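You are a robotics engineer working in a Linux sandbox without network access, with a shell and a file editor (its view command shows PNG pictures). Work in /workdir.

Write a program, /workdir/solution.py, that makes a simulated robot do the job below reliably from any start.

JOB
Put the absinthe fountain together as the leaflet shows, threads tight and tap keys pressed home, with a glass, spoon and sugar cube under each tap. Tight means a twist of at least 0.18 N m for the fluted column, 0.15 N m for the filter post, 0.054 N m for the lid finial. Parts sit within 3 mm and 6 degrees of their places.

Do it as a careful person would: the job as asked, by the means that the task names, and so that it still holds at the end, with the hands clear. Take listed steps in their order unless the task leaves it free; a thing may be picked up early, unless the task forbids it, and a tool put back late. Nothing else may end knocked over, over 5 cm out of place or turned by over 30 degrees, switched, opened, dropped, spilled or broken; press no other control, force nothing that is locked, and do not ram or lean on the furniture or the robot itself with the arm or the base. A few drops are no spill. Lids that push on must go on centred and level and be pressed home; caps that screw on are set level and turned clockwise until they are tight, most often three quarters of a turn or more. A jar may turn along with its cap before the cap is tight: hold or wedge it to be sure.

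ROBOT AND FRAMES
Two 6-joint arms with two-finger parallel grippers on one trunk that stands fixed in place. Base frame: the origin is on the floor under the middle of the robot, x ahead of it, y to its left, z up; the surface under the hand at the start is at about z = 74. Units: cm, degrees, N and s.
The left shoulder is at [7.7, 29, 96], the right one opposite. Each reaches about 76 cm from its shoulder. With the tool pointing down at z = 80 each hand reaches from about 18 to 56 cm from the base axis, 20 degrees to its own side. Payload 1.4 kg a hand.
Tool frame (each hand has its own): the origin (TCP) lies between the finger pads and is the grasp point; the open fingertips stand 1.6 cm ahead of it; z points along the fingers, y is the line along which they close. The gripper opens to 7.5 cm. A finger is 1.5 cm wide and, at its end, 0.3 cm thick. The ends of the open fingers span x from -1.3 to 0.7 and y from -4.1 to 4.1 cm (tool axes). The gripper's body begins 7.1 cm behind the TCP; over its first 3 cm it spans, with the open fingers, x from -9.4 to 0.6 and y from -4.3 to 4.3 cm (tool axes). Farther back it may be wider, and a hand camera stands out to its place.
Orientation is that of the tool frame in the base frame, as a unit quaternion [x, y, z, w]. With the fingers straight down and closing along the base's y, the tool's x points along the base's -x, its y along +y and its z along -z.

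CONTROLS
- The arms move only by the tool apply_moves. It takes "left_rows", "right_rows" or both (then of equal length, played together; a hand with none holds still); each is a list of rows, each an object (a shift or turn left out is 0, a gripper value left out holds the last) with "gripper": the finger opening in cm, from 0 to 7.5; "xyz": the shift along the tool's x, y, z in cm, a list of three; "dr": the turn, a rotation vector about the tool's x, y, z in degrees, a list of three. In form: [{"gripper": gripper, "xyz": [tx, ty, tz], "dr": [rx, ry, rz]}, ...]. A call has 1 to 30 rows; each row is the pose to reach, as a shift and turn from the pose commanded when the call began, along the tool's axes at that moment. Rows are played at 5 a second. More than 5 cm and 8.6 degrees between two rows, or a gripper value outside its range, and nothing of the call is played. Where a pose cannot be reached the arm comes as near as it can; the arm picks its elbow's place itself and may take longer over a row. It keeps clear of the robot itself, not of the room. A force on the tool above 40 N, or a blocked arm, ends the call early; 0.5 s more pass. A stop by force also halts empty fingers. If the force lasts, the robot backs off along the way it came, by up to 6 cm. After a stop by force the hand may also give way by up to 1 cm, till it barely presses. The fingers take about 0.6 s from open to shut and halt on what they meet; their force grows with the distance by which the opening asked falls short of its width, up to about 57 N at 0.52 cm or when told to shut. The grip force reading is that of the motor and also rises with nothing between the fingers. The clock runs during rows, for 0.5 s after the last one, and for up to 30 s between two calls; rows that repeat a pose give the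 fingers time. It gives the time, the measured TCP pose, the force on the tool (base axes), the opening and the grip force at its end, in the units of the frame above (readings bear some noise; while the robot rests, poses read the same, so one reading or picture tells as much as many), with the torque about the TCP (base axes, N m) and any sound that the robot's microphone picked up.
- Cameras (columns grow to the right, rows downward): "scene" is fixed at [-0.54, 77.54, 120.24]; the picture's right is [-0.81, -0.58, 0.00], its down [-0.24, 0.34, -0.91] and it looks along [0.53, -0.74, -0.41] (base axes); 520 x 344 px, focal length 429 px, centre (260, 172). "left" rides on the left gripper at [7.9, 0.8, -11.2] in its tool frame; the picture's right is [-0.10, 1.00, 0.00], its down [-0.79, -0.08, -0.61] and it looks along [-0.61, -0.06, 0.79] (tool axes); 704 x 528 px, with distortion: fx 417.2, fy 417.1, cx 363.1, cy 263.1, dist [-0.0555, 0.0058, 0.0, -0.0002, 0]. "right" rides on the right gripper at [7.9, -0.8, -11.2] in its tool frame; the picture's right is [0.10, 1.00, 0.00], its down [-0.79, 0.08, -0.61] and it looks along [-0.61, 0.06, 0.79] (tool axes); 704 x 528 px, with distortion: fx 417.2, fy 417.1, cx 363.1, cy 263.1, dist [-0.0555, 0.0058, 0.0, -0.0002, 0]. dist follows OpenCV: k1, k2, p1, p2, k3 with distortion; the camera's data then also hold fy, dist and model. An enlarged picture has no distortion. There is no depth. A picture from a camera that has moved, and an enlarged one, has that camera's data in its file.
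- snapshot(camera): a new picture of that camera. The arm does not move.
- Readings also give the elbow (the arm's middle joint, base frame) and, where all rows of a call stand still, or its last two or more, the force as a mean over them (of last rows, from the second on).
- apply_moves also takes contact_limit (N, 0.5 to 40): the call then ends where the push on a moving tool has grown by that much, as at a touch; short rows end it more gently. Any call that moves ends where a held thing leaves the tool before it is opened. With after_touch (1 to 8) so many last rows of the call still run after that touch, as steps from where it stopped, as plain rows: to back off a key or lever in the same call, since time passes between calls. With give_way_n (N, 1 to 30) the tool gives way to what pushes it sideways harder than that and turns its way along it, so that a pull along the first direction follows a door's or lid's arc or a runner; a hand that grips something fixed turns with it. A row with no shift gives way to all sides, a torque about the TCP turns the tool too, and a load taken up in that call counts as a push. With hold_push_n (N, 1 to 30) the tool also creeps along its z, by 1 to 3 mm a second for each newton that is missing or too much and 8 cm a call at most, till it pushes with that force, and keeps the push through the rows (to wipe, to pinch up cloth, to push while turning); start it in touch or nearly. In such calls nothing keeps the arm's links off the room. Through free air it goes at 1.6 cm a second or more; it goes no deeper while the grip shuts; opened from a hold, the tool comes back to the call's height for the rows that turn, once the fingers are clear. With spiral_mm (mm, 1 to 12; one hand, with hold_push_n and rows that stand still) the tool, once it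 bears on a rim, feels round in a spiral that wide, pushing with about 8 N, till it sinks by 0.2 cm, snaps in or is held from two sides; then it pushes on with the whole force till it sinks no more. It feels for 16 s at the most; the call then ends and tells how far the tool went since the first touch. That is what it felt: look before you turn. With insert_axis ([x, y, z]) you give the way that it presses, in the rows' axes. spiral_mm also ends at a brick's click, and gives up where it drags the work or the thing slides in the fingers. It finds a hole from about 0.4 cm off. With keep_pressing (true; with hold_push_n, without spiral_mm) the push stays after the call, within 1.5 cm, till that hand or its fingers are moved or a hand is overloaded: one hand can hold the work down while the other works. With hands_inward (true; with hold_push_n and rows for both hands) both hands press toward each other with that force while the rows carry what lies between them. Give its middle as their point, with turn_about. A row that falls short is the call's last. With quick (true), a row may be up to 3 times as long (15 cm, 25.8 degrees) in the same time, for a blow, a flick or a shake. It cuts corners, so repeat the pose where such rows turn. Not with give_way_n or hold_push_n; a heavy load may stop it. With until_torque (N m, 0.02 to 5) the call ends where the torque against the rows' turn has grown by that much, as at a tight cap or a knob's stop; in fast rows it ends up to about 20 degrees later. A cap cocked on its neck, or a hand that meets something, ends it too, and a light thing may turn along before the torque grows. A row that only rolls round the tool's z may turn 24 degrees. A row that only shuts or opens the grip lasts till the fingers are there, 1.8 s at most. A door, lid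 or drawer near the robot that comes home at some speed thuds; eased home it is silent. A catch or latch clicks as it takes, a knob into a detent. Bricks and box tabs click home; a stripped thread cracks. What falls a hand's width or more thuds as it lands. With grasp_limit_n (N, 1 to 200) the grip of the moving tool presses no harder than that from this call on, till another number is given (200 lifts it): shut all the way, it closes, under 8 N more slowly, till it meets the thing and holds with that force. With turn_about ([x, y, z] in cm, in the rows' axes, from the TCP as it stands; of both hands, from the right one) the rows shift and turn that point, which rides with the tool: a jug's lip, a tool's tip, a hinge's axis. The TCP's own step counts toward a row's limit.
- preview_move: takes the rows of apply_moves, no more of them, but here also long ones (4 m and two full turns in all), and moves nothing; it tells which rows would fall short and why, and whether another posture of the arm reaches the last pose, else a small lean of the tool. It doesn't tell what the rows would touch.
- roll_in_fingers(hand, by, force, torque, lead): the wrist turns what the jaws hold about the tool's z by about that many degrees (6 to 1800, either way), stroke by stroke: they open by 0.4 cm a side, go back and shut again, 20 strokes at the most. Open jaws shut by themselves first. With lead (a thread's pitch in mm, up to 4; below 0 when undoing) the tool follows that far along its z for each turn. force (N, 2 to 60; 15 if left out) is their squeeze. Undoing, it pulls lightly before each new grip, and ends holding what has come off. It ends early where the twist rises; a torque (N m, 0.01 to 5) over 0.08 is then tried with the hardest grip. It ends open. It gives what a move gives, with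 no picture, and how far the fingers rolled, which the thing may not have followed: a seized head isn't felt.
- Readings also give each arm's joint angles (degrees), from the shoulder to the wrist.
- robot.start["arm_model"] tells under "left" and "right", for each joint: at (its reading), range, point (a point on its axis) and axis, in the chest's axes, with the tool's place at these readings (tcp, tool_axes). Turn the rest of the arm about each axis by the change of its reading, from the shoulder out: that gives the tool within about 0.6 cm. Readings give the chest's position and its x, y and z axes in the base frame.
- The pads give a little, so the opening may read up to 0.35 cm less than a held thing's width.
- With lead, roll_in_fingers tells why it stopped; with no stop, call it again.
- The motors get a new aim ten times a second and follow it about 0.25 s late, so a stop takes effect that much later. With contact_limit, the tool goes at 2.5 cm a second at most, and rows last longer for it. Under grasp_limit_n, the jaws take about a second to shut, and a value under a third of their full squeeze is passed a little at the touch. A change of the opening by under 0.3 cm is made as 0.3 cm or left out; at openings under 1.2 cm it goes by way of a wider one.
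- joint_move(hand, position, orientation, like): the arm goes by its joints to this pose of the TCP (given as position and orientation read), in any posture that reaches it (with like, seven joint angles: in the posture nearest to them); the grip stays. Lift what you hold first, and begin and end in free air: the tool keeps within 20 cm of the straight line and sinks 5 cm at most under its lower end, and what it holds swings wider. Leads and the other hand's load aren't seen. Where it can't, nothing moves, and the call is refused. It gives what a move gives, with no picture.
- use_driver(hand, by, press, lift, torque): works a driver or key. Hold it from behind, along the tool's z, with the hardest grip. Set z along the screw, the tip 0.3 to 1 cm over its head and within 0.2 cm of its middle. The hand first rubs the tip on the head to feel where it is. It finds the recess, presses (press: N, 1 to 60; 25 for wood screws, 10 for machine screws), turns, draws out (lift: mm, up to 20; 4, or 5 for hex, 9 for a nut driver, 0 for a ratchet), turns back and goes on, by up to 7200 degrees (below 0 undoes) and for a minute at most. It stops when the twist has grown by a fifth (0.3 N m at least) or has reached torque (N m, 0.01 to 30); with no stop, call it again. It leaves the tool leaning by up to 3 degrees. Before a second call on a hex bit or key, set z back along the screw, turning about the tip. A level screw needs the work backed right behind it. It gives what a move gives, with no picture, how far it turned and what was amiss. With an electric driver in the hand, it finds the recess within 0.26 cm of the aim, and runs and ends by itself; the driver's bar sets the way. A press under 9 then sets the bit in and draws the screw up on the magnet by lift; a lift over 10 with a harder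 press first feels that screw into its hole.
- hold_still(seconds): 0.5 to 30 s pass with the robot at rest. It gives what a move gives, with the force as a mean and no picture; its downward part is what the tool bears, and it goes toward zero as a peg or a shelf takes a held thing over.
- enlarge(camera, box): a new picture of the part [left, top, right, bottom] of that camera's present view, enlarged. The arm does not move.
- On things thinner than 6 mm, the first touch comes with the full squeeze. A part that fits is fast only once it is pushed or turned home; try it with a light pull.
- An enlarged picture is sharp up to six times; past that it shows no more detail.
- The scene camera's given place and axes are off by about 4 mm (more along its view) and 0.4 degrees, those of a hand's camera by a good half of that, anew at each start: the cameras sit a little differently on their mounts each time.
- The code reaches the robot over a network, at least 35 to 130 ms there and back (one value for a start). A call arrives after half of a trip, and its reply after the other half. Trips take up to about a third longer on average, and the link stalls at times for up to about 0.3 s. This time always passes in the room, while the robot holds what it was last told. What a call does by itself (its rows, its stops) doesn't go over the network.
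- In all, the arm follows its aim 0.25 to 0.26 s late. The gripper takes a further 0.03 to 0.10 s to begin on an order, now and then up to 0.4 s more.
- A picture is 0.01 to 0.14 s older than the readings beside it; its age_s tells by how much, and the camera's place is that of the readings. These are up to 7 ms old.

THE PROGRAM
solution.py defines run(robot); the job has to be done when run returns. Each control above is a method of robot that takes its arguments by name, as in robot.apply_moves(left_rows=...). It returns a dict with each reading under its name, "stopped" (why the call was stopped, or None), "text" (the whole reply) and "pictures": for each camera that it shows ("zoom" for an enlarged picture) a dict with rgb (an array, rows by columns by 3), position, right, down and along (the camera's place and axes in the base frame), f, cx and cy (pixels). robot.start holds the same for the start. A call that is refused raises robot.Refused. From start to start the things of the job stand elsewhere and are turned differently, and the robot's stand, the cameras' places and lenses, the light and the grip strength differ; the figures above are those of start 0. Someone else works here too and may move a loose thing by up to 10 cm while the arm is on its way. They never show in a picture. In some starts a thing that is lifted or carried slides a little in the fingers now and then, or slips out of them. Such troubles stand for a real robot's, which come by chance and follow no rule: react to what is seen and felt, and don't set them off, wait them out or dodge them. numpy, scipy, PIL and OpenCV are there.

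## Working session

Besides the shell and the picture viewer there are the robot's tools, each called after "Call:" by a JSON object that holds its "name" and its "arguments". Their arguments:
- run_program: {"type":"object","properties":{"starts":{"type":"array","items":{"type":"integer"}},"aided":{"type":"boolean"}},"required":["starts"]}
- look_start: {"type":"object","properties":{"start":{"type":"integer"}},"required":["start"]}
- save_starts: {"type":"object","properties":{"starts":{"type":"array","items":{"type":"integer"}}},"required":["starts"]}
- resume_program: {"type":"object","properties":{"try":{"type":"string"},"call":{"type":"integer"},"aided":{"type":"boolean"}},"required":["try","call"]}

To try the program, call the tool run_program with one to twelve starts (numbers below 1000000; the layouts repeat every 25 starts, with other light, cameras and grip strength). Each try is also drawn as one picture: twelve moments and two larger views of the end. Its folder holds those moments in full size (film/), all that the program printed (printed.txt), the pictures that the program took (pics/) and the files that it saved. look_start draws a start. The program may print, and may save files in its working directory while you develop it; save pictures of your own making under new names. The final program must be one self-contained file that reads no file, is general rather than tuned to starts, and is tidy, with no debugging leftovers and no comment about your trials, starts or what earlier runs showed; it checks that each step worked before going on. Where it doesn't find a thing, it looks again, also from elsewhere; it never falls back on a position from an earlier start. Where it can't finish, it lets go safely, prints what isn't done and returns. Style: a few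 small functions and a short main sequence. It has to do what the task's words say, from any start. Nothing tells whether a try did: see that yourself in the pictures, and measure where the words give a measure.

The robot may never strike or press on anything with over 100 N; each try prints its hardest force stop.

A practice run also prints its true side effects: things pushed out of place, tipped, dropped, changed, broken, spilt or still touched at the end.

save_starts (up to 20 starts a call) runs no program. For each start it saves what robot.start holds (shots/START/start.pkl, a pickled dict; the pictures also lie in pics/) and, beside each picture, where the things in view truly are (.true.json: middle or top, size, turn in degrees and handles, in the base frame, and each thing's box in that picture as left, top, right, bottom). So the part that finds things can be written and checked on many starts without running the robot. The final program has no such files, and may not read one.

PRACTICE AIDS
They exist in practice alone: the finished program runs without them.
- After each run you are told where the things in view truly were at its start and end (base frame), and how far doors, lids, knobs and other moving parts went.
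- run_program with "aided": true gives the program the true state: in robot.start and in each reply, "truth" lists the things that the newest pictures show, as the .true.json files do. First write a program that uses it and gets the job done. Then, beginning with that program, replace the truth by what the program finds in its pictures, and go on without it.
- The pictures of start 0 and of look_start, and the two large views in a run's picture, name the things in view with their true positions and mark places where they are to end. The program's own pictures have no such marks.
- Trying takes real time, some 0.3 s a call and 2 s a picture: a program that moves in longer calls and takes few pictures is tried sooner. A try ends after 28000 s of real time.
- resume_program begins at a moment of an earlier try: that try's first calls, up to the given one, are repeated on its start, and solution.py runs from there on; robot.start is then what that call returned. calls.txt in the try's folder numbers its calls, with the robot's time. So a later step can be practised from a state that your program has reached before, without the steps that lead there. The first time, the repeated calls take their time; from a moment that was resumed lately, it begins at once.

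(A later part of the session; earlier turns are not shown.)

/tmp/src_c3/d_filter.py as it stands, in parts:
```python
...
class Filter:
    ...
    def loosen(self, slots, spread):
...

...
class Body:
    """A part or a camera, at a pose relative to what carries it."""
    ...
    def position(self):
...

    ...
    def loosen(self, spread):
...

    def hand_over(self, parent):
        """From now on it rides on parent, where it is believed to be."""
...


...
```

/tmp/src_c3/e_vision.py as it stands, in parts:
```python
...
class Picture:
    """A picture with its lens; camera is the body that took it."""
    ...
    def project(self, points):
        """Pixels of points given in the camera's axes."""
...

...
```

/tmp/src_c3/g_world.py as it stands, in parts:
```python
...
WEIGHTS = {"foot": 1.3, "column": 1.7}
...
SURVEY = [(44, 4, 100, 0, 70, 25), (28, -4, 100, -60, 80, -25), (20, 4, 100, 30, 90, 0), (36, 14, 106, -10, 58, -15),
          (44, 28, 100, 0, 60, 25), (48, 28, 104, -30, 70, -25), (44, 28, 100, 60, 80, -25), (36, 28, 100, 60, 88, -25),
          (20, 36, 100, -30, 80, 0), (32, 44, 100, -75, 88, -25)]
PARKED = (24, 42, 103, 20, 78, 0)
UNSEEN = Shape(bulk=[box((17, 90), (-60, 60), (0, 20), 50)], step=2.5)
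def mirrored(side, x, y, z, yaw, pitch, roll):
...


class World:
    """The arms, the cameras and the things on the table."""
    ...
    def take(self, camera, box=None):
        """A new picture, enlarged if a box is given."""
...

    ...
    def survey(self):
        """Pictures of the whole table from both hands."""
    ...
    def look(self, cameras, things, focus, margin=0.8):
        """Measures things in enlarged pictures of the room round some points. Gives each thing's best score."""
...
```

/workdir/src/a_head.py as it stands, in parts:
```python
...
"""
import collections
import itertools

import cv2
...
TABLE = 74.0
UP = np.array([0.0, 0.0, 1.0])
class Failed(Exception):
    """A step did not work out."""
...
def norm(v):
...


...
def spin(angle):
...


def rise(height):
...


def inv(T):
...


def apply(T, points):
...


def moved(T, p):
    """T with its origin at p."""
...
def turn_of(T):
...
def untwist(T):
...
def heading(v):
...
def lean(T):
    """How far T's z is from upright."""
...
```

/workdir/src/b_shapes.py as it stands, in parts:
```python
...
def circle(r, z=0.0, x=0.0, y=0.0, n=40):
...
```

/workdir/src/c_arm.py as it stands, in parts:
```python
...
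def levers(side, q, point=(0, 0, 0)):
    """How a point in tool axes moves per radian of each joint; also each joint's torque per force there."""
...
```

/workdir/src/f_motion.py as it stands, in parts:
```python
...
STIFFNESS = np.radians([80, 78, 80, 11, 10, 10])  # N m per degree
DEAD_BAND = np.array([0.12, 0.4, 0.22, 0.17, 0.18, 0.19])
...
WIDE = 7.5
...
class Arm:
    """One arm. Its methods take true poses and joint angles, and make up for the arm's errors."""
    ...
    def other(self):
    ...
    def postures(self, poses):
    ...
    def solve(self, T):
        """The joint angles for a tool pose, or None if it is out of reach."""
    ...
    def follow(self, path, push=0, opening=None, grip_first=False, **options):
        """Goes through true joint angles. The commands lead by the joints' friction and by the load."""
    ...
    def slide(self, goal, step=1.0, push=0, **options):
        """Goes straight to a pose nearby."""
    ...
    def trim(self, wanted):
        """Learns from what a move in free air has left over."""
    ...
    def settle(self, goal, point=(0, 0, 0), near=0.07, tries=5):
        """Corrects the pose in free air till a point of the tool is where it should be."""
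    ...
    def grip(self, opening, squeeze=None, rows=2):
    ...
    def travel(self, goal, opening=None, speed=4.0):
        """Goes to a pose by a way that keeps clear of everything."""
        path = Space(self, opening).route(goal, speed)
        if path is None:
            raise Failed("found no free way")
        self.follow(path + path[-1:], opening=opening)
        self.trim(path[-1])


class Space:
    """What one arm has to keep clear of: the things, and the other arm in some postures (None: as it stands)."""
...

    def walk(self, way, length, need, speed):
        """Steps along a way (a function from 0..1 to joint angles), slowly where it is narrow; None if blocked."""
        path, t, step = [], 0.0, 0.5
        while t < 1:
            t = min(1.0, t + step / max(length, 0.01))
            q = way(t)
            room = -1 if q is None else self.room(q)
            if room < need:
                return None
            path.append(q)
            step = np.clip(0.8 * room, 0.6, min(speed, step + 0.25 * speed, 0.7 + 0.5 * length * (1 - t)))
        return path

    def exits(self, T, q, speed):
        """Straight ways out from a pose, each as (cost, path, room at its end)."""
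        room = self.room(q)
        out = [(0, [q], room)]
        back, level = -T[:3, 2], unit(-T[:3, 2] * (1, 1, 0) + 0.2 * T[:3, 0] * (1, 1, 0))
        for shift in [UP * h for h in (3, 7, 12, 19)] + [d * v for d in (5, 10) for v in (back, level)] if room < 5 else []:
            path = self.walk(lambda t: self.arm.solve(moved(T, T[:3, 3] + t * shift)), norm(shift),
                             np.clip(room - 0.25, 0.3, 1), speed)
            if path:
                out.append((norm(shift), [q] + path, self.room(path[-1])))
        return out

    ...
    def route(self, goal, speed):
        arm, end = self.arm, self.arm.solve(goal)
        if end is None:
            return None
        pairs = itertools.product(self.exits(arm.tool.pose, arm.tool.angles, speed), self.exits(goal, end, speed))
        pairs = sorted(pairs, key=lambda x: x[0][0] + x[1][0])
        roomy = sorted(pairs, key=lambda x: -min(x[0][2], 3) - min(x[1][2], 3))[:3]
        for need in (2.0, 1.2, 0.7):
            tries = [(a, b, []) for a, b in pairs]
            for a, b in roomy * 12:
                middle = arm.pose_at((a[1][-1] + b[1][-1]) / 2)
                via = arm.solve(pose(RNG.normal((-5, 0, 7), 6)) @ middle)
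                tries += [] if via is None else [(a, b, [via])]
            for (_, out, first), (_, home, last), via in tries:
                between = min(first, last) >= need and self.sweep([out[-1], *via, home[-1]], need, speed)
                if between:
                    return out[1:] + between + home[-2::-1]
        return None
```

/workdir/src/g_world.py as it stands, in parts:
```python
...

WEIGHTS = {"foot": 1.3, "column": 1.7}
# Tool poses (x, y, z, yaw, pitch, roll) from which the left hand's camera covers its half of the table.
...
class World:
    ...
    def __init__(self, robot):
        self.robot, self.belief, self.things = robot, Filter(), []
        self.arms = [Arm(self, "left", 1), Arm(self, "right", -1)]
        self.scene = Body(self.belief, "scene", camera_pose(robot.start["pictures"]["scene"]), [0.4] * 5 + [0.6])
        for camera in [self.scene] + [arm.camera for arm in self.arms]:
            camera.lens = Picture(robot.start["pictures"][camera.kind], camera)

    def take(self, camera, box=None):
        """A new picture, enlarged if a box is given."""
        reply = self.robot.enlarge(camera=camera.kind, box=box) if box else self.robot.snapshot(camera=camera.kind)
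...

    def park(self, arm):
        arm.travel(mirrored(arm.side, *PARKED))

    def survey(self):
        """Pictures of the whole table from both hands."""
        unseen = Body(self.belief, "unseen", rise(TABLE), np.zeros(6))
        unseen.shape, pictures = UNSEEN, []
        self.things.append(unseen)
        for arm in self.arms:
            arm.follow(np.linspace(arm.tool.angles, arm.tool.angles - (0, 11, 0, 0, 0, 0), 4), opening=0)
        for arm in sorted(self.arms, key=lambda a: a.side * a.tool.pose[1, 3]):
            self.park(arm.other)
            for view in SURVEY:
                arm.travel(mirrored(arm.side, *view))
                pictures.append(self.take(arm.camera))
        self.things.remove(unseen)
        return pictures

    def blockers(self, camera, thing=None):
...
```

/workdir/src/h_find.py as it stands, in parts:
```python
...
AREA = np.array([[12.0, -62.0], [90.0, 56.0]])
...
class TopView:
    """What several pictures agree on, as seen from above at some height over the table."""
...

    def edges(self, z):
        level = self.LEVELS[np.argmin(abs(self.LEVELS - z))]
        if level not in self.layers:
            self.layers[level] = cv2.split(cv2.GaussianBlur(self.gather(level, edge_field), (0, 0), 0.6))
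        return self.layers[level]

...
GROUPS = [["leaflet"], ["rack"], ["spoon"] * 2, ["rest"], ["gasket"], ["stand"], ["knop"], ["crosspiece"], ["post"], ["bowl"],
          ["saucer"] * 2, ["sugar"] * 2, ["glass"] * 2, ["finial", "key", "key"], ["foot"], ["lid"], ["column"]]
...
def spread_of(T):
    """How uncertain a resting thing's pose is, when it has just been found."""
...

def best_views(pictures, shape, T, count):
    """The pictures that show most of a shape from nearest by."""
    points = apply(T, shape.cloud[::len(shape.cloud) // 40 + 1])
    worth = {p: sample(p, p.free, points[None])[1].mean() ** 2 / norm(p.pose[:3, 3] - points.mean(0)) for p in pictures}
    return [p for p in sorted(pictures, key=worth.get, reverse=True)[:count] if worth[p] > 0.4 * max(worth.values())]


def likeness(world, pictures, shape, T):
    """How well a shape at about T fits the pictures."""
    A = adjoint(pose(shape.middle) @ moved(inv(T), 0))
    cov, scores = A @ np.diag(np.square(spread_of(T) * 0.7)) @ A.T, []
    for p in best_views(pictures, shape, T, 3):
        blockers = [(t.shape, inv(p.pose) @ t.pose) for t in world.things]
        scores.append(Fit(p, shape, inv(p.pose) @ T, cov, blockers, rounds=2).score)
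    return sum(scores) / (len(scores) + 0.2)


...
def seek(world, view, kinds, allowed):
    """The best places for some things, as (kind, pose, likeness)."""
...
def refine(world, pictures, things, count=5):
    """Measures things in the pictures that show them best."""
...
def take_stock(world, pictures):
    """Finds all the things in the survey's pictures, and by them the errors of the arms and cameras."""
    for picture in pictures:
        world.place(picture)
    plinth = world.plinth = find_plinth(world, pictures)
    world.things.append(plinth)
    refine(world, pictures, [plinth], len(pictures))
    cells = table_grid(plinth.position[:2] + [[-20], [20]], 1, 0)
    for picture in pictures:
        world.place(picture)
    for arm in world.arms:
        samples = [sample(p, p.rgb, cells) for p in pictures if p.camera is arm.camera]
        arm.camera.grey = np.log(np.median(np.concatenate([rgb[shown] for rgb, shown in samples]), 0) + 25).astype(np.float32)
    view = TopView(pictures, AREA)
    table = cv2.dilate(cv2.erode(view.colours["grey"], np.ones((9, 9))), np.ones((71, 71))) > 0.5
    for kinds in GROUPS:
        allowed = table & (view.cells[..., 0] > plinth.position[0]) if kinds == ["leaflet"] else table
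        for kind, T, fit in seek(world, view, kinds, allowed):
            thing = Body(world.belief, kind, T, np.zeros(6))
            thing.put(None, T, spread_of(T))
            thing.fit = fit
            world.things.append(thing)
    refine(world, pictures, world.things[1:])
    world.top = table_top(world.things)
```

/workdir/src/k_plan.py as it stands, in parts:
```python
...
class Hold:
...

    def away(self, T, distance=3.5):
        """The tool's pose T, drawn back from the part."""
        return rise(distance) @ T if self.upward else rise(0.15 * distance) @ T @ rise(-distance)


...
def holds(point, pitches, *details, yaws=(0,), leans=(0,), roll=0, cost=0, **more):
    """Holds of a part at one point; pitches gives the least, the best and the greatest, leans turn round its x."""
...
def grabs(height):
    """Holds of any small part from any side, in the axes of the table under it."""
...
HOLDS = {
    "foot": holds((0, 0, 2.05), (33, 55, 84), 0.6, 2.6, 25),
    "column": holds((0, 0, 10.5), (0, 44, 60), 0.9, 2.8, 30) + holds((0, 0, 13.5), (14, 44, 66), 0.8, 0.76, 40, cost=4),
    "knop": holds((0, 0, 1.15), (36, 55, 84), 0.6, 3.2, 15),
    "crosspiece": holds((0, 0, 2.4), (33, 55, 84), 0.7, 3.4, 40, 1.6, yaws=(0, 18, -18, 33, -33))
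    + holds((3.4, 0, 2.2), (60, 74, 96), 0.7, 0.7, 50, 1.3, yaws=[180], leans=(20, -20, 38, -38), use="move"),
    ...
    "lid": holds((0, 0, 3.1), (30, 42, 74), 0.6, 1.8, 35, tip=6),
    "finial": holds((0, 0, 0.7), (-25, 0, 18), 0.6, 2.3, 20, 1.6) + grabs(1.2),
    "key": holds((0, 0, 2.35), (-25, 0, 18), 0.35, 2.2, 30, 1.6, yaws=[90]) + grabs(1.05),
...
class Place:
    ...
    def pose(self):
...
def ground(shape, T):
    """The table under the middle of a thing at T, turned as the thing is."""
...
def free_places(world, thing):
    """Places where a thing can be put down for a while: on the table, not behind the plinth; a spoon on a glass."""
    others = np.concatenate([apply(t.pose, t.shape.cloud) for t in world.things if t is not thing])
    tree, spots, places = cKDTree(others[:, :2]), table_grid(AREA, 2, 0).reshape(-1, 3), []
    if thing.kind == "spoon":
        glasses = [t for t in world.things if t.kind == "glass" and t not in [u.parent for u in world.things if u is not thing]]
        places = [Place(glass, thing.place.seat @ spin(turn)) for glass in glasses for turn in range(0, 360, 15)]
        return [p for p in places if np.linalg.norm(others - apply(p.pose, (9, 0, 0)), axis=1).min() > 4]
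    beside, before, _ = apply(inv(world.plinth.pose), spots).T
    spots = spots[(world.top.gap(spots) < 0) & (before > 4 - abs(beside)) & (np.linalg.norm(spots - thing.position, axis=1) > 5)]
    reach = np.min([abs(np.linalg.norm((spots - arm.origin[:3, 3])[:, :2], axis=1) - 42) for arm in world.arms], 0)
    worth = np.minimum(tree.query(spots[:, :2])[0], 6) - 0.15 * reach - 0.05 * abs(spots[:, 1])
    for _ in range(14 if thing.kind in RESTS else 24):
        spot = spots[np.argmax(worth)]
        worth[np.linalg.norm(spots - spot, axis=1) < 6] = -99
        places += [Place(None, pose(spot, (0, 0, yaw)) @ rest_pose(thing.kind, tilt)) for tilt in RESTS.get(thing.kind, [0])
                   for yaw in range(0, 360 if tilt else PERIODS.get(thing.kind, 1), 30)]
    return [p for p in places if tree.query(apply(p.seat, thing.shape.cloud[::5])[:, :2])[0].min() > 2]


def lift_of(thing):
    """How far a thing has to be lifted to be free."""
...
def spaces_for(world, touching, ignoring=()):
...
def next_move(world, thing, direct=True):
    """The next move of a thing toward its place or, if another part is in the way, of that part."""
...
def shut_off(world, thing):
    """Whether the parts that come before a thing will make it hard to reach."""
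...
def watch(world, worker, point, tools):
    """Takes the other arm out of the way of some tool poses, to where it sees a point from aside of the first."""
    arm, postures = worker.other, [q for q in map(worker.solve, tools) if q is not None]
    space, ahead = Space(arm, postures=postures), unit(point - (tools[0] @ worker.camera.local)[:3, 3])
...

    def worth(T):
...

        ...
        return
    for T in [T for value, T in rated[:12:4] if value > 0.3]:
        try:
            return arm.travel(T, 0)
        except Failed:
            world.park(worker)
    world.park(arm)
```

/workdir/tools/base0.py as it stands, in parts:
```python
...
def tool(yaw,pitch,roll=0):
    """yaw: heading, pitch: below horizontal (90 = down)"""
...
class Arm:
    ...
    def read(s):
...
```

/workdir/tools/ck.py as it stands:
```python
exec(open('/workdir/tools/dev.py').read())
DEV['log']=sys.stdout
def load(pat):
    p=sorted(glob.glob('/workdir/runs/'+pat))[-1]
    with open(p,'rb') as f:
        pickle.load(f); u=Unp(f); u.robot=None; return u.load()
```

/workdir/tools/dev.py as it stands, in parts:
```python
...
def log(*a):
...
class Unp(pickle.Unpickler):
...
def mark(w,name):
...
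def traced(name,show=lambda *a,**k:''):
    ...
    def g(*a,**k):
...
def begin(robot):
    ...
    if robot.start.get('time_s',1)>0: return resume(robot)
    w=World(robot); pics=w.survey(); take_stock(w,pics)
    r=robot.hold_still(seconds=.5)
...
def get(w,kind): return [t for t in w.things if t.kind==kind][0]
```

```bash
cd /workdir; rm -rf /tmp/src_c4; cp -r src /tmp/src_c4; python3 - <<'E'
def sub(p,a,b,n=1):
    s=open(p).read(); assert s.count(a)>=1,(p,a); open(p,'w').write(s.replace(a,b) if n==0 else s.replace(a,b,n))
p='src/f_motion.py'
sub(p,'''        path = Space(self, opening).route(goal, speed)
        if path is None:
            raise Failed("found no free way")
        self.follow(path + path[-1:], opening=opening)
        self.trim(path[-1])
''','''        space = Space(self, opening)
        out, rest = space.route(goal, speed)
        if out and len(space.openings) > 1:
            self.follow(out)
            out = []
        self.follow(out + rest + rest[-1:], opening=opening)
        self.trim(rest[-1])
''')
sub(p,'''    def walk(self, way, length, need, speed):''','''    def walk(self, way, length, need, speed, openings=None):''')
sub(p,'''room = -1 if q is None else self.room(q)''','''room = -1 if q is None else self.room(q, openings)''')
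sub(p,'''    def exits(self, T, q, speed):
        """Straight ways out from a pose, each as (cost, path, room at its end)."""
        room = self.room(q)
        out = [(0, [q], room)]
''','''    def exits(self, T, q, speed, opening):
        """Straight ways out from a pose, each as (cost, path, room at its end)."""
        room = self.room(q, [opening])
        out = [(0, [q], self.room(q))]
''')
sub(p,'''for v in (back, level)] if room < 5 else []:''','''for v in (back, level)] if out[0][2] < 5 else []:''')
sub(p,'''np.clip(room - 0.25, 0.3, 1), speed)''','''min(room - 0.25, 1) if room > 0.55 else room - 0.15, speed, [opening])''')
sub(p,'''        arm, end = self.arm, self.arm.solve(goal)
        if end is None:
            return None
        pairs = itertools.product(self.exits(arm.tool.pose, arm.tool.angles, speed), self.exits(goal, end, speed))
''','''        """The way out from where the arm is, and the rest of the way to a pose."""
        arm, end = self.arm, self.arm.solve(goal)
        if end is None or self.room(end, self.openings[-1:]) < 0.1:
            raise Failed("a place is out of reach")
        pairs = itertools.product(self.exits(arm.tool.pose, arm.tool.angles, speed, self.openings[0]),
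                                  self.exits(goal, end, speed, self.openings[-1]))
''')
sub(p,'''                    return out[1:] + between + home[-2::-1]
        return None''','''                    return out[1:], between + home[-2::-1]
        raise Failed("found no free way")''')

p='src/g_world.py'
sub(p,'''WEIGHTS = {"foot": 1.3, "column": 1.7}''','''WEIGHTS = {"foot": 1.5, "column": 1.7, "knop": 0.3, "crosspiece": 1.6, "bowl": 2.2, "post": 1.3, "lid": 1.5, "finial": 0.5,
           "key": 0.2, "saucer": 0.8, "glass": 1.3, "spoon": 0.2}''')
sub(p,'''    def survey(self):
        """Pictures of the whole table from both hands."""
        unseen = Body(self.belief, "unseen", rise(TABLE), np.zeros(6))
        unseen.shape, pictures = UNSEEN, []
        self.things.append(unseen)
        for arm in self.arms:
            arm.follow(np.linspace(arm.tool.angles, arm.tool.angles - (0, 11, 0, 0, 0, 0), 4), opening=0)
        for arm in sorted(self.arms, key=lambda a: a.side * a.tool.pose[1, 3]):
            self.park(arm.other)
            for view in SURVEY:
                arm.travel(mirrored(arm.side, *view))
                pictures.append(self.take(arm.camera))
        self.things.remove(unseen)
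        return pictures
''','''    def survey(self, spot=None):
        """Pictures from both hands of the whole table, or of the part round a spot."""
        pictures = []
        self.things.append(self.unseen)
        try:
            for arm in sorted(self.arms, key=lambda a: a.side * a.tool.pose[1, 3]):
                self.park(arm.other)
                for T in [mirrored(arm.side, *view) for view in SURVEY]:
                    seen = None if spot is None else apply(inv(T @ arm.camera.local), spot)
                    if spot is None or (norm(seen) < 55 and arm.camera.lens.inside(arm.camera.lens.project(seen), -60)):
                        with contextlib.suppress(Failed):
                            arm.travel(T)
                            pictures.append(self.take(arm.camera))
        finally:
            self.things.remove(self.unseen)
        return pictures
''')
sub(p,'''            camera.lens = Picture(robot.start["pictures"][camera.kind], camera)
''','''            camera.lens = Picture(robot.start["pictures"][camera.kind], camera)
        self.unseen = Body(self.belief, "unseen", rise(TABLE), np.zeros(6))
        self.unseen.shape = UNSEEN
''')
sub(p,'''    def park(self, arm):
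        arm.travel(mirrored(arm.side, *PARKED))
''','''    def wake(self):
        """Lifts the hands from where they start, and shuts them."""
        for arm in self.arms:
            arm.follow(np.linspace(arm.tool.angles, arm.tool.angles - (0, 11, 0, 0, 0, 0), 4), opening=0)

    def park(self, arm):
        goal = mirrored(arm.side, *PARKED)
        if norm(untwist(inv(goal) @ arm.tool.pose)) > 4:
            arm.travel(goal, None if arm.held else 0)
''')
sub('src/a_head.py','import collections\n','import collections\nimport contextlib\n')

p='src/h_find.py'
sub(p,'''def likeness(world, pictures, shape, T):''','''def likeness(world, pictures, shape, T, thing=None):''')
sub(p,'''for t in world.things]
        scores.append''','''for t in world.things if t is not thing]
        scores.append''')
sub(p,'''    view = TopView(pictures, AREA)
    table = cv2.dilate(cv2.erode(view.colours["grey"], np.ones((9, 9))), np.ones((71, 71))) > 0.5
    for kinds in GROUPS:''','''    view = TopView(pictures, AREA)
    table = view.table()
    for kinds in GROUPS:''')
sub(p,'''            thing.fit = fit
''','')
sub(p,'''for kind, T, fit in seek(world, view, kinds, allowed):''','''for kind, T, _ in seek(world, view, kinds, allowed):''')
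sub(p,'''    def edges(self, z):
        level''','''    def table(self):
        """The cells on or near the bare table top."""
        return cv2.dilate(cv2.erode(self.colours["grey"], np.ones((9, 9))), np.ones((71, 71))) > 0.5

    def edges(self, z):
        level''')
s=open(p).read()
s+='''    world.look([world.scene], [plinth], points_of(plinth))


def find_again(world, thing):
    """Looks for a thing round the place where it was last known, then all over the table. Other parts that have
    gone from their places are sought with it."""
    for spot in (ground(thing.shape, thing.pose)[:3, 3], None):
        pictures = world.survey(spot)
        for picture in pictures:
            world.place(picture)
        shown = [t for t in world.loose if t is not thing and best_views(pictures, t.shape, t.pose, 3)[2:]]
        missing = [thing] + [t for t in shown if likeness(world, pictures, t.shape, t.pose, t) < 0.3]
        view, found = TopView(pictures, AREA), []
        for part in missing:
            near = np.linalg.norm(view.cells - part.position[:2], axis=-1) < (99 if spot is None and part is thing else 16)
            world.things.remove(part)
            for _, T, fit in seek(world, view, [part.kind], view.table() & near):
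                if fit > 0.4:
                    part.put(None, T, spread_of(T))
                    found.append(part)
            world.things.append(part)
        refine(world, pictures, found)
        if thing in found:
            return
    raise Failed(f"can't find the {thing.kind}")
'''
s=s.replace('''def best_views(''','''def points_of(thing):
    return apply(thing.pose, thing.shape.cloud[::len(thing.shape.cloud) // 150 + 1])


def best_views(''')
open(p,'w').write(s)
sub('src/m_hands.py','''def points_of(thing):
    return apply(thing.pose, thing.shape.cloud[::len(thing.shape.cloud) // 150 + 1])


''','')
sub('tools/dev.py','w=World(robot); pics=w.survey()','w=World(robot); w.wake(); pics=w.survey()')

p='src/k_plan.py'
sub(p,'''    for T in [T for value, T in rated[:12:4] if value > 0.3]:
        try:
            return arm.travel(T, 0)
        except Failed:
            world.park(worker)
    world.park(arm)
''','''    for attempt, T in enumerate([T for value, T in rated[:1] + rated[:40:5] if value > 0.3]):
        with contextlib.suppress(Failed):
            return arm.travel(T, 0)
        with contextlib.suppress(Failed):
            world.park(arm if attempt else worker)
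    world.park(arm)
''')
sub(p,'''"finial": holds((0, 0, 0.7), (-25, 0, 18), 0.6, 2.3, 20, 1.6) + grabs(1.2),''','''"finial": holds((0, 0, 0.7), (-25, 14, 40), 0.6, 2.3, 20, 1.6) + grabs(1.2),''')
E
cat > src/m_hands.py <<'E'


# ---------------------------------------------------------------- picking and placing

# How far above their seats the threads and tapers catch.
CATCH = {"column": 0.5, "post": 0.5, "finial": 0.4, "key": 0.5}
SEEN = 0.33


class Lost(Failed):
    """A thing is not where it was believed to be."""


def inspect(world, cameras, thing):
    """Measures a thing and what it stands on; gives how well it fitted."""
    return world.look(cameras, [t for t in (thing.parent, thing) if t in world.things], points_of(thing))[thing]


def reach_for(world, arm, thing, hold, grip):
    """Puts the open fingers round a thing. The tool follows what is seen of its place and heading."""
    planned, under = thing.pose @ grip, ground(thing.shape, thing.pose)

    def target():
        T = moved(ground(thing.shape, thing.pose) @ inv(under) @ planned, apply(thing.pose, grip[:3, 3]))
        tips = apply(T, [(x, y * hold.opening / 2, 1.6) for x in (0.75, -0.3) for y in (1, -1)])
        return rise(max(0, TABLE + 0.1 - tips[:, 2].min())) @ T

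    arm.travel(hold.away(planned), hold.opening)
    if thing.parent is None:
        thing.loosen([0, 0, 2, 0.15, 0.15, 0])
    if inspect(world, [arm.camera, arm.other.camera], thing) < SEEN:
        raise Lost(f"the {thing.kind} is not where it was")
    arm.settle(hold.away(target(), 2), near=0.2, tries=3)
    inspect(world, [arm.camera], thing)
    arm.settle(target(), near=0.12, tries=3)


def pick(world, move):
    """Takes a thing and lifts it."""
    thing, arm, hold, lift = move.thing, move.arm, move.hold, lift_of(move.thing)
    reach_for(world, arm, thing, hold, move.grip)
    arm.hold = hold
    arm.grip(0, hold.squeeze)
    if not hold.fits(arm.opening):
        raise Lost(f"missed the {thing.kind}")
    thing.hand_over(arm.tool)
    thing.loosen([1.5, 1.5, 2, 0.08, 0.15, 0.08])
    arm.held = thing
    arm.glide(rise(lift) @ arm.tool.pose, 0.5)
    if hold.use != "grab":
        inspect(world, [arm.camera], thing)


def align(world, arm, place, seat, height, near):
    """Brings the held thing to that height over its seat."""
    thing, cameras = arm.held, [arm.camera, arm.other.camera, world.scene]
    for _ in range(5):
        spot, radius = apply(place.pose, place.entry * UP), np.clip(thing.shape.cloud[:, 1].max(), 1.6, 5)
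        scores = world.look(cameras, [place.base, thing], np.r_[spot + circle(radius, 2.2, n=12), spot + circle(radius, -1.5, n=12)])
        if scores[thing] < 0.4:
            thing.loosen([6, 6, 6, 0.4, 0.1, 0.4])
            continue
        above, cameras = place.pose @ rise(height) @ seat, cameras[:2]
        miss = apply(inv(above), thing.position)
        if norm(miss[:2]) < near and abs(miss[2]) < 0.2 and norm(turn_of(inv(above) @ thing.pose)) < 1.2:
            return
        arm.settle(above @ inv(thing.local), thing.local[:3, 3], near * 0.7)


def height_over(place, seat, thing):
    return (inv(place.pose) @ thing.pose)[2, 3] - seat[2, 3]


def lower(arm, place, seat, height, push=0, step=0.25):
    """Lowers the held thing to that height over its seat; gives the height that it got to."""
    arm.slide(place.pose @ rise(height) @ seat @ inv(arm.held.local), step, push)
    return height_over(place, seat, arm.held)


def feel_round(arm, place, seat, radius):
    """Slides the held thing in a spiral over what it rests on, pressing lightly."""
    t = np.linspace(0, 1, 29)[1:]
    height, turns = height_over(place, seat, arm.held) - 0.3, 6 * np.pi * t ** 0.8
    path = [arm.solve(place.pose @ pose((r * np.cos(a), r * np.sin(a), height)) @ seat @ inv(arm.held.local))
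            for r, a in zip(radius * np.minimum(0.3 + t, 5 - 5 * t), turns)]
    arm.follow([q for q in path if q is not None])


def insert(world, arm, place, seat):
    """Threads the held thing onto its place, or sets it on it; seat is its pose in the place's axes."""
    thing, entry = arm.held, place.entry
    stop = CATCH.get(thing.kind, 0)
    first, inside = max(entry - 0.7, stop - 0.15), max(entry - 0.35, stop + 0.2)
    arm.travel(place.pose @ rise(entry + 0.5) @ seat @ inv(thing.local))
    thing.loosen([2, 2, 2, 0.15, 0.1, 0.15])
    for _ in range(4):
        align(world, arm, place, seat, entry + 0.35, 0.07)
        for radius in (0.3, 0.55, None):
            if lower(arm, place, seat, first) < inside or entry == 0:
                if any(lower(arm, place, seat, stop, push, 0.4) < stop + 0.2 for push in ((0.7, 2, 4) if entry else [0])):
                    return
            if radius:
                feel_round(arm, place, seat, radius)
        arm.glide(place.pose @ rise(entry + 0.4) @ seat @ inv(thing.local), 0.4)
        thing.loosen([1, 1, 1, 0.08, 0.06, 0.08])
    raise Failed(f"the {thing.kind} does not go in")


def set_down(arm, T):
    """Sets the held thing down on the table, at that pose."""
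    goal = T @ inv(arm.held.local)
    arm.travel(rise(2) @ goal)
    arm.settle(rise(0.5) @ goal, near=0.15, tries=3)
    arm.slide(rise(-0.15) @ goal, 0.2)


def release(arm, base, T):
    """Lets go of the held thing, which is to stay about at T on the base, and draws back."""
    thing, hold = arm.held, arm.hold
    thing.put(base, T, [0.7, 0.7, 2, 0.1, 0.1, 0.15] if base else spread_of(T) * (1, 1, 1, 0.5, 0.5, 1))
    arm.held = None
    arm.follow([arm.tool.angles])
    arm.grip(min(WIDE, arm.opening + 0.9))
    arm.glide(hold.away(arm.tool.pose), 0.7)


def carry(world, move):
    """Makes one planned move."""
    thing, arm, place = move.thing, move.arm, move.place
    goal = place.pose @ move.pose @ move.grip
    tools = [rise(place.entry) @ goal, goal, thing.pose @ move.grip]
    watch(world, arm, apply(place.pose, place.entry * UP), tools + [move.hold.away(T) for T in tools])
    pick(world, move)
    if place.base is None:
        set_down(arm, place.pose @ move.pose)
    else:
        insert(world, arm, place, move.pose)
    release(arm, place.base, place.seat @ rise(CATCH.get(thing.kind, 0) if place.base else 0))
    if move.hold.use == "grab" or inspect(world, [arm.camera, arm.other.camera], thing) < SEEN:
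        raise Lost(f"lost sight of the {thing.kind}")


# ---------------------------------------------------------------- screwing and pressing

# Each thread's pitch, and the squeeze at which the fingers slip only once it is tight.
THREADS = {"column": (0.125, 45), "post": (0.125, 40), "finial": (0.1, 18)}


def plan_strokes(world, thing):
    """The arm, the hold and the widest free arc of headings (clockwise) for turning a seated part."""
    spaces, turns, plans = spaces_for(world, [thing, thing.place.base]), np.arange(360, -360, -6), []
    spins = np.array([spin(turn) for turn in turns[:60]])
    for arm, hold in itertools.product(world.arms, [h for h in HOLDS[thing.kind] if h.use == "fit" and h.width > 2]):
        poses = thing.place.pose @ spins @ hold.pose
        q = arm.postures(np.array([poses, rise(1) @ poses, hold.away(poses)]))
        free = [slack > 3 and spaces[arm].room(posture, [hold.width + 0.8]) > 0.3
                for posture, slack in zip(q[0], arm.slack(q).min(0))]
        for ok, run in itertools.groupby(range(120), lambda i: free[i % 60]):
            run = list(run)
            cut = max(0, len(run) - 23) // 2
            arc = turns[run[cut:len(run) - cut]]
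            if ok and len(arc) > 3:
                plans.append((np.log(len(arc)) + 0.02 * cut - hold.cost / 2, arm, hold, arc))
    if not plans:
        raise Failed(f"can't reach the {thing.kind} to turn it")
    return max(plans, key=lambda plan: plan[0])[1:]


def stroke(arm, thing, hold, arc, squeeze, push):
    """Turns a part through an arc and comes back with open fingers. Gives the twist that was read at its end."""
    path = [arm.solve(thing.pose @ spin(turn) @ hold.pose) for turn in arc]
    if any(q is None for q in path):
        raise Failed(f"can't reach the {thing.kind} to turn it")
    reply = arm.follow(path[1:] + path[-1:], [push] * (len(path) - 2) + [0, 0], 0, True, grasp_limit_n=squeeze)
    width = arm.opening
    arm.follow(path[::-1] + path[:1], 0, hold.width + 0.8, True)
    arm.trim(path[0])
    if not hold.fits(width):
        raise Failed(f"missed the {thing.kind}")
    return reply[arm.name + "_torque"][2]


def screw(world, thing):
    """Turns a part till it has gone all the way down and the fingers have slipped on it for another turn."""
    (pitch, squeeze), place = THREADS[thing.kind], thing.place
    arm, hold, arc = plan_strokes(world, thing)
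    tools = [thing.pose @ spin(turn) @ hold.pose for turn in np.roll(np.linspace(arc[0], arc[-1], 5), 3)]
    watch(world, arm, thing.position, tools + [hold.away(T) for T in tools])
    arm.hold = hold
    reach_for(world, arm, thing, hold, spin(arc[0]) @ hold.pose)
    gap, count, resting = height_over(place, np.eye(4), thing), int(np.ceil(300 / (arc[0] - arc[-1]))), 0
    for _ in range(int(2.5 * CATCH[thing.kind] / pitch) + 3):
        for _ in range(count):
            stroke(arm, thing, hold, arc, squeeze, 1)
            thing.local = rise(-min(max(gap, 0), pitch * (arc[0] - arc[-1]) / 360)) @ thing.local
        thing.put(place.base, rise(height_over(place, np.eye(4), thing)) @ place.seat, [0.3, 0.3, 0, 0.03, 0.03, 0.1])
        inspect(world, [arm.other.camera, arm.camera], thing)
        before, gap = gap, height_over(place, np.eye(4), thing)
        resting = resting + 1 if gap < 0.15 and before - gap < 0.5 * pitch else 0
        if resting == 2:
            return arm.glide(hold.away(arm.tool.pose), 0.7)
    raise Failed(f"the {thing.kind} does not screw down")
E
python3 - <<'E'
def sub(p,a,b,n=1):
    s=open(p).read(); assert s.count(a)>=1,(p,a); open(p,'w').write(s.replace(a,b) if n==0 else s.replace(a,b,n))
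sub('/workdir/src/k_plan.py','''    def away(self, T''','''    def fits(self, opening):
        """Whether fingers that have shut to that opening hold the part."""
        return abs(opening - self.width) < (1.6 if self.use == "grab" else 0.45) and opening > 0.2

    def away(self, T''')
E
cat > tools/trace.py <<'E'
traced('lower',lambda r,arm,place,seat,h,*a:'to %.2f %s got %.2f lateral %s'%(h,a,r,(inv(place.pose@seat)@arm.held.pose)[:2,3]))
traced('feel_round',lambda r,arm,place,seat,rad:'%.2f got %.2f lateral %s'%(rad,height_over(place,seat,arm.held),(inv(place.pose@seat)@arm.held.pose)[:2,3]))
traced('align',lambda r,w,arm,place,seat,h,near:'%s'%untwist(inv(place.pose@rise(h)@seat)@arm.held.pose))
def show(p): return 'NONE' if p is None else '%s %s %s pitch %.0f merit %.1f to %s'%(p.thing.kind,p.arm.name,p.hold.use,np.degrees(np.arcsin(-p.hold.pose[2,2])),p.merit,'goal' if p.place is p.thing.place else p.place.pose[:3,3])
traced('plan_move',lambda r,*a,**k:show(r))
traced('carry',lambda r,w,m:'%s off %s'%(m.thing.kind,untwist(inv(m.place.pose)@m.thing.pose)))
traced('plan_strokes',lambda r,w,t:'%s pitch %.0f arc %s'%(r[0].name,np.degrees(np.arcsin(-r[1].pose[2,2])),r[2][[0,-1]]))
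traced('stroke',lambda r,arm,t,*a:'Tz %.2f h %.3f'%(r,height_over(t.place,np.eye(4),t)))
traced('find_again',lambda r,w,t:'%s at %s lean %.0f'%(t.kind,t.position,lean(t.pose)))
_pick=pick
def pick(w,m):
    b=m.arm.bias.copy(); g=Arm.glide; st={}
    def glide(s,*a):
        st['b']=s.bias.copy(); g(s,*a)
    Arm.glide=glide
    try: _pick(w,m)
    finally: Arm.glide=g
    arm=m.arm; d=(arm.bias-st['b']); d=d+np.clip(d*7/3,-.21,.21); L=levers(arm.side,arm.tool.angles,apply(arm.held.local,arm.held.shape.middle))@UP/100/STIFFNESS
    log('weight',m.thing.kind,'%.2f'%(WEIGHTS.get(m.thing.kind,0)+(L*d/DEAD_BAND**2).sum()/(L*L/DEAD_BAND**2).sum()),'in hand off',untwist(m.grip@m.thing.local))
E
cat > solution.py <<'E'
exec(open('/workdir/tools/dev.py').read())
def put(w,th):
    for n in range(4):
        m=next_move(w,th); print(show(m),end='; ')
        try: carry(w,m)
        except Lost as e:
            print('LOST',e); mark(w,'lost'); find_again(w,m.thing); continue
        if m.place is th.place: break
        mark(w,'moved')
    w.loose.remove(th); mark(w,th.kind)
    if th.kind in THREADS: screw(w,th); mark(w,th.kind+'tight')
@guard
def run(w):
    for th in w.loose:
        if shut_off(w,th): print('early',th.kind)
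    while w.loose: put(w,w.loose[0])
E
export OMP_NUM_THREADS=1 OPENBLAS_NUM_THREADS=1; python3 -c "
exec(open('/workdir/tools/ck.py').read())"
```

```text
(no output)
```

Call:
{"name": "run_program", "arguments": {"starts": [2,10,5]}}

```text
start 2: the program ran to its end; ended at 631 s after 321 calls; force stops 0; side effects: af filter is still touched; picture: runs/020_start2/film.png
truly, at the start (base frame, cm): marble plinth middle [49.0, 2.0, 76.5], turned -90.0 degrees; bell foot middle [39.1, 22.1, 75.1], turned -3.0 degrees; green knop middle [30.5, 12.4, 74.8], turned -57.0 degrees; tap crosspiece middle [29.4, -6.8, 75.5], turned -102.0 degrees; rubber gasket middle [36.9, -3.0, 75.6], turned -84.0 degrees; fountain bowl middle [63.5, 29.4, 78.5], turned 107.0 degrees; domed lid middle [43.0, 32.7, 76.2], turned -86.0 degrees; pewter saucer middle [46.0, -22.0, 74.7], turned -33.0 degrees; absinthe glass middle [63.0, -1.4, 79.2], turned 75.0 degrees; slotted spoon middle [30.7, -27.1, 75.6], turned -89.0 degrees; sugar cube middle [59.1, -14.1, 74.7], turned -16.0 degrees; pewter saucer middle [63.3, -20.2, 74.7], turned -87.0 degrees; absinthe glass middle [59.9, -31.1, 79.2], turned 143.0 degrees; slotted spoon middle [36.1, -27.1, 75.6], turned -89.0 degrees; sugar cube middle [57.9, 14.6, 74.7], turned -135.0 degrees; fluted column middle [28.5, 34.4, 84.6], turned -86.0 degrees
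truly, at the end (base frame, cm): marble plinth middle [49.0, 2.0, 76.5], turned -90.0 degrees; bell foot middle [48.9, 1.9, 76.7], turned -25.0 degrees; green knop middle [48.9, 1.9, 89.4], turned -78.0 degrees; tap crosspiece middle [49.0, 1.9, 91.7], turned -90.0 degrees; rubber gasket middle [49.0, 1.9, 93.4], turned -81.0 degrees; fountain bowl middle [48.9, 2.0, 98.2], turned 81.0 degrees; domed lid middle [43.0, 32.7, 76.2], turned -86.0 degrees; pewter saucer middle [46.0, -22.0, 74.7], turned -33.0 degrees; absinthe glass middle [63.0, -1.4, 79.2], turned 75.0 degrees; slotted spoon middle [30.7, -27.1, 75.6], turned -89.0 degrees; sugar cube middle [59.1, -14.1, 74.7], turned -16.0 degrees; pewter saucer middle [63.3, -20.2, 74.7], turned -87.0 degrees; absinthe glass middle [59.9, -31.1, 79.2], turned 143.0 degrees; slotted spoon middle [36.1, -27.1, 75.6], turned -89.0 degrees; sugar cube middle [57.9, 14.6, 74.7], turned -135.0 degrees; fluted column middle [49.0, 2.0, 86.6], turned 159.0 degrees
ck stock 48; foot right fit pitch 55 merit -0.0 to goal; ck foot 77; column left fit pitch 44 merit -0.2 to goal; ck column 108; ck columntight 167; knop right fit pitch 55 merit -0.0 to goal; ck knop 199; crosspiece left fit pitch 55 merit -0.4 to goal; ck crosspiece 235; gasket left fit pitch 51 merit -0.7 to goal; ck gasket 259; bowl left fit pitch 36 merit -0.0 to goal; ck bowl 288; post left move pitch 22 merit -6.3 to [38. 20. 74.]; ck moved 309; post left fit pitch 55 merit -0.6 to goal; FAILED found no free way
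calls 321 pics 106 real 602 robot 552

start 10: the program ran to its end; ended at 614 s after 324 calls; force stops 0; side effects: af filter is still touched; picture: runs/020_start10/film.png
truly, at the start (base frame, cm): marble plinth middle [47.4, -1.6, 76.5], turned -86.0 degrees; bell foot middle [52.6, 19.4, 75.1], turned 85.0 degrees; green knop middle [57.8, -5.7, 74.8], turned -76.0 degrees; tap crosspiece middle [31.6, -4.6, 75.5], turned -92.0 degrees; rubber gasket middle [37.4, -10.3, 75.6], turned -95.0 degrees; fountain bowl middle [64.8, 15.2, 78.5], turned 112.0 degrees; domed lid middle [55.4, 33.0, 76.2], turned 62.0 degrees; pewter saucer middle [43.4, -23.3, 74.7], turned -168.0 degrees; absinthe glass middle [59.4, -17.1, 79.2], turned 66.0 degrees; slotted spoon middle [27.8, -28.3, 75.6], turned -87.0 degrees; sugar cube middle [25.9, 2.0, 74.7], turned 93.0 degrees; pewter saucer middle [43.2, -32.2, 74.7], turned 164.0 degrees; absinthe glass middle [59.8, -39.5, 79.2], turned 158.0 degrees; slotted spoon middle [33.2, -28.0, 75.6], turned -87.0 degrees; sugar cube middle [52.9, -25.1, 74.7], turned -94.0 degrees; fluted column middle [28.3, 30.3, 84.6], turned -81.0 degrees
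truly, at the end (base frame, cm): marble plinth middle [47.4, -1.6, 76.5], turned -86.0 degrees; bell foot middle [47.3, -1.6, 76.7], turned 58.0 degrees; green knop middle [47.4, -1.7, 89.4], turned -63.0 degrees; tap crosspiece middle [47.4, -1.6, 91.7], turned -85.0 degrees; rubber gasket middle [47.4, -1.7, 93.4], turned -80.0 degrees; fountain bowl middle [47.4, -1.7, 98.2], turned 83.0 degrees; domed lid middle [55.4, 33.0, 76.2], turned 62.0 degrees; pewter saucer middle [43.4, -23.3, 74.7], turned -168.0 degrees; absinthe glass middle [59.4, -17.1, 79.2], turned 66.0 degrees; slotted spoon middle [27.8, -28.3, 75.6], turned -87.0 degrees; sugar cube middle [25.9, 2.0, 74.7], turned 93.0 degrees; pewter saucer middle [43.2, -32.2, 74.7], turned 164.0 degrees; absinthe glass middle [59.8, -39.5, 79.2], turned 158.0 degrees; slotted spoon middle [33.2, -28.0, 75.6], turned -87.0 degrees; sugar cube middle [52.9, -25.1, 74.7], turned -94.0 degrees; fluted column middle [47.4, -1.6, 86.6], turned -130.0 degrees
ck stock 48; foot left fit pitch 55 merit -0.0 to goal; ck foot 74; column right fit pitch 44 merit -0.0 to goal; ck column 109; ck columntight 168; knop right fit pitch 66 merit -0.4 to goal; ck knop 198; crosspiece left fit pitch 55 merit -0.2 to goal; ck crosspiece 234; gasket left fit pitch 51 merit -0.7 to goal; ck gasket 260; bowl left fit pitch 36 merit -0.0 to goal; ck bowl 290; post left move pitch 22 merit -2.2 to [58. 14. 74.]; ck moved 313; post left fit pitch 55 merit -0.7 to goal; FAILED found no free way
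calls 324 pics 110 real 579 robot 527

start 5: the program ran to its end; ended at 561 s after 317 calls; force stops 0; side effects: none; picture: runs/020_start5/film.png
truly, at the start (base frame, cm): marble plinth middle [44.0, 2.0, 76.5], turned -90.0 degrees; bell foot middle [40.3, 22.7, 75.1], turned -113.0 degrees; green knop middle [55.3, 4.7, 74.8], turned 110.0 degrees; tap crosspiece middle [24.7, 3.5, 75.5], turned -94.0 degrees; rubber gasket middle [30.7, -6.1, 75.6], turned -94.0 degrees; fountain bowl middle [65.8, 20.7, 78.5], turned -166.0 degrees; domed lid middle [39.2, 37.9, 76.2], turned -41.0 degrees; pewter saucer middle [46.6, -20.7, 74.7], turned -38.0 degrees; absinthe glass middle [58.4, -12.5, 79.2], turned -63.0 degrees; slotted spoon middle [24.9, -27.5, 75.6], turned -83.0 degrees; sugar cube middle [28.5, -14.6, 74.7], turned -140.0 degrees; pewter saucer middle [43.0, -33.5, 74.7], turned -25.0 degrees; absinthe glass middle [52.8, -34.6, 79.2], turned 8.0 degrees; slotted spoon middle [30.2, -26.8, 75.6], turned -83.0 degrees; sugar cube middle [28.8, 17.6, 74.7], turned -53.0 degrees; fluted column middle [28.1, 37.6, 84.6], turned -94.0 degrees
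truly, at the end (base frame, cm): marble plinth middle [44.0, 2.0, 76.5], turned -90.0 degrees; bell foot middle [43.9, 2.1, 76.7], turned -136.0 degrees; green knop middle [44.0, 2.0, 89.4], turned 99.0 degrees; tap crosspiece middle [44.0, 2.0, 91.7], turned -91.0 degrees; rubber gasket middle [44.0, 2.0, 93.4], turned -69.0 degrees; fountain bowl middle [43.9, 2.0, 98.2], turned 169.0 degrees; domed lid middle [39.2, 37.9, 76.2], turned -41.0 degrees; pewter saucer middle [46.6, -20.7, 74.7], turned -38.0 degrees; absinthe glass middle [58.4, -12.5, 79.2], turned -63.0 degrees; slotted spoon middle [24.9, -27.5, 75.6], turned -83.0 degrees; sugar cube middle [28.5, -14.6, 74.7], turned -140.0 degrees; pewter saucer middle [43.0, -33.5, 74.7], turned -25.0 degrees; absinthe glass middle [52.8, -34.6, 79.2], turned 8.0 degrees; slotted spoon middle [30.2, -26.8, 75.6], turned -83.0 degrees; sugar cube middle [28.8, 17.6, 74.7], turned -53.0 degrees; fluted column middle [44.0, 2.0, 86.6], turned 139.0 degrees
ck stock 48; foot left fit pitch 55 merit -0.0 to goal; ck foot 84; column left fit pitch 44 merit -0.2 to goal; ck column 115; ck columntight 167; knop left fit pitch 60 merit -0.1 to goal; ck knop 196; crosspiece left fit pitch 55 merit -0.2 to goal; ck crosspiece 239; gasket left fit pitch 51 merit -0.7 to goal; ck gasket 278; bowl left fit pitch 36 merit -0.0 to goal; ck bowl 315; sugar right fit pitch 51 merit -2.5 to [ 36. -20.  74.]; FAILED found no free way
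calls 317 pics 109 real 565 robot 510
```

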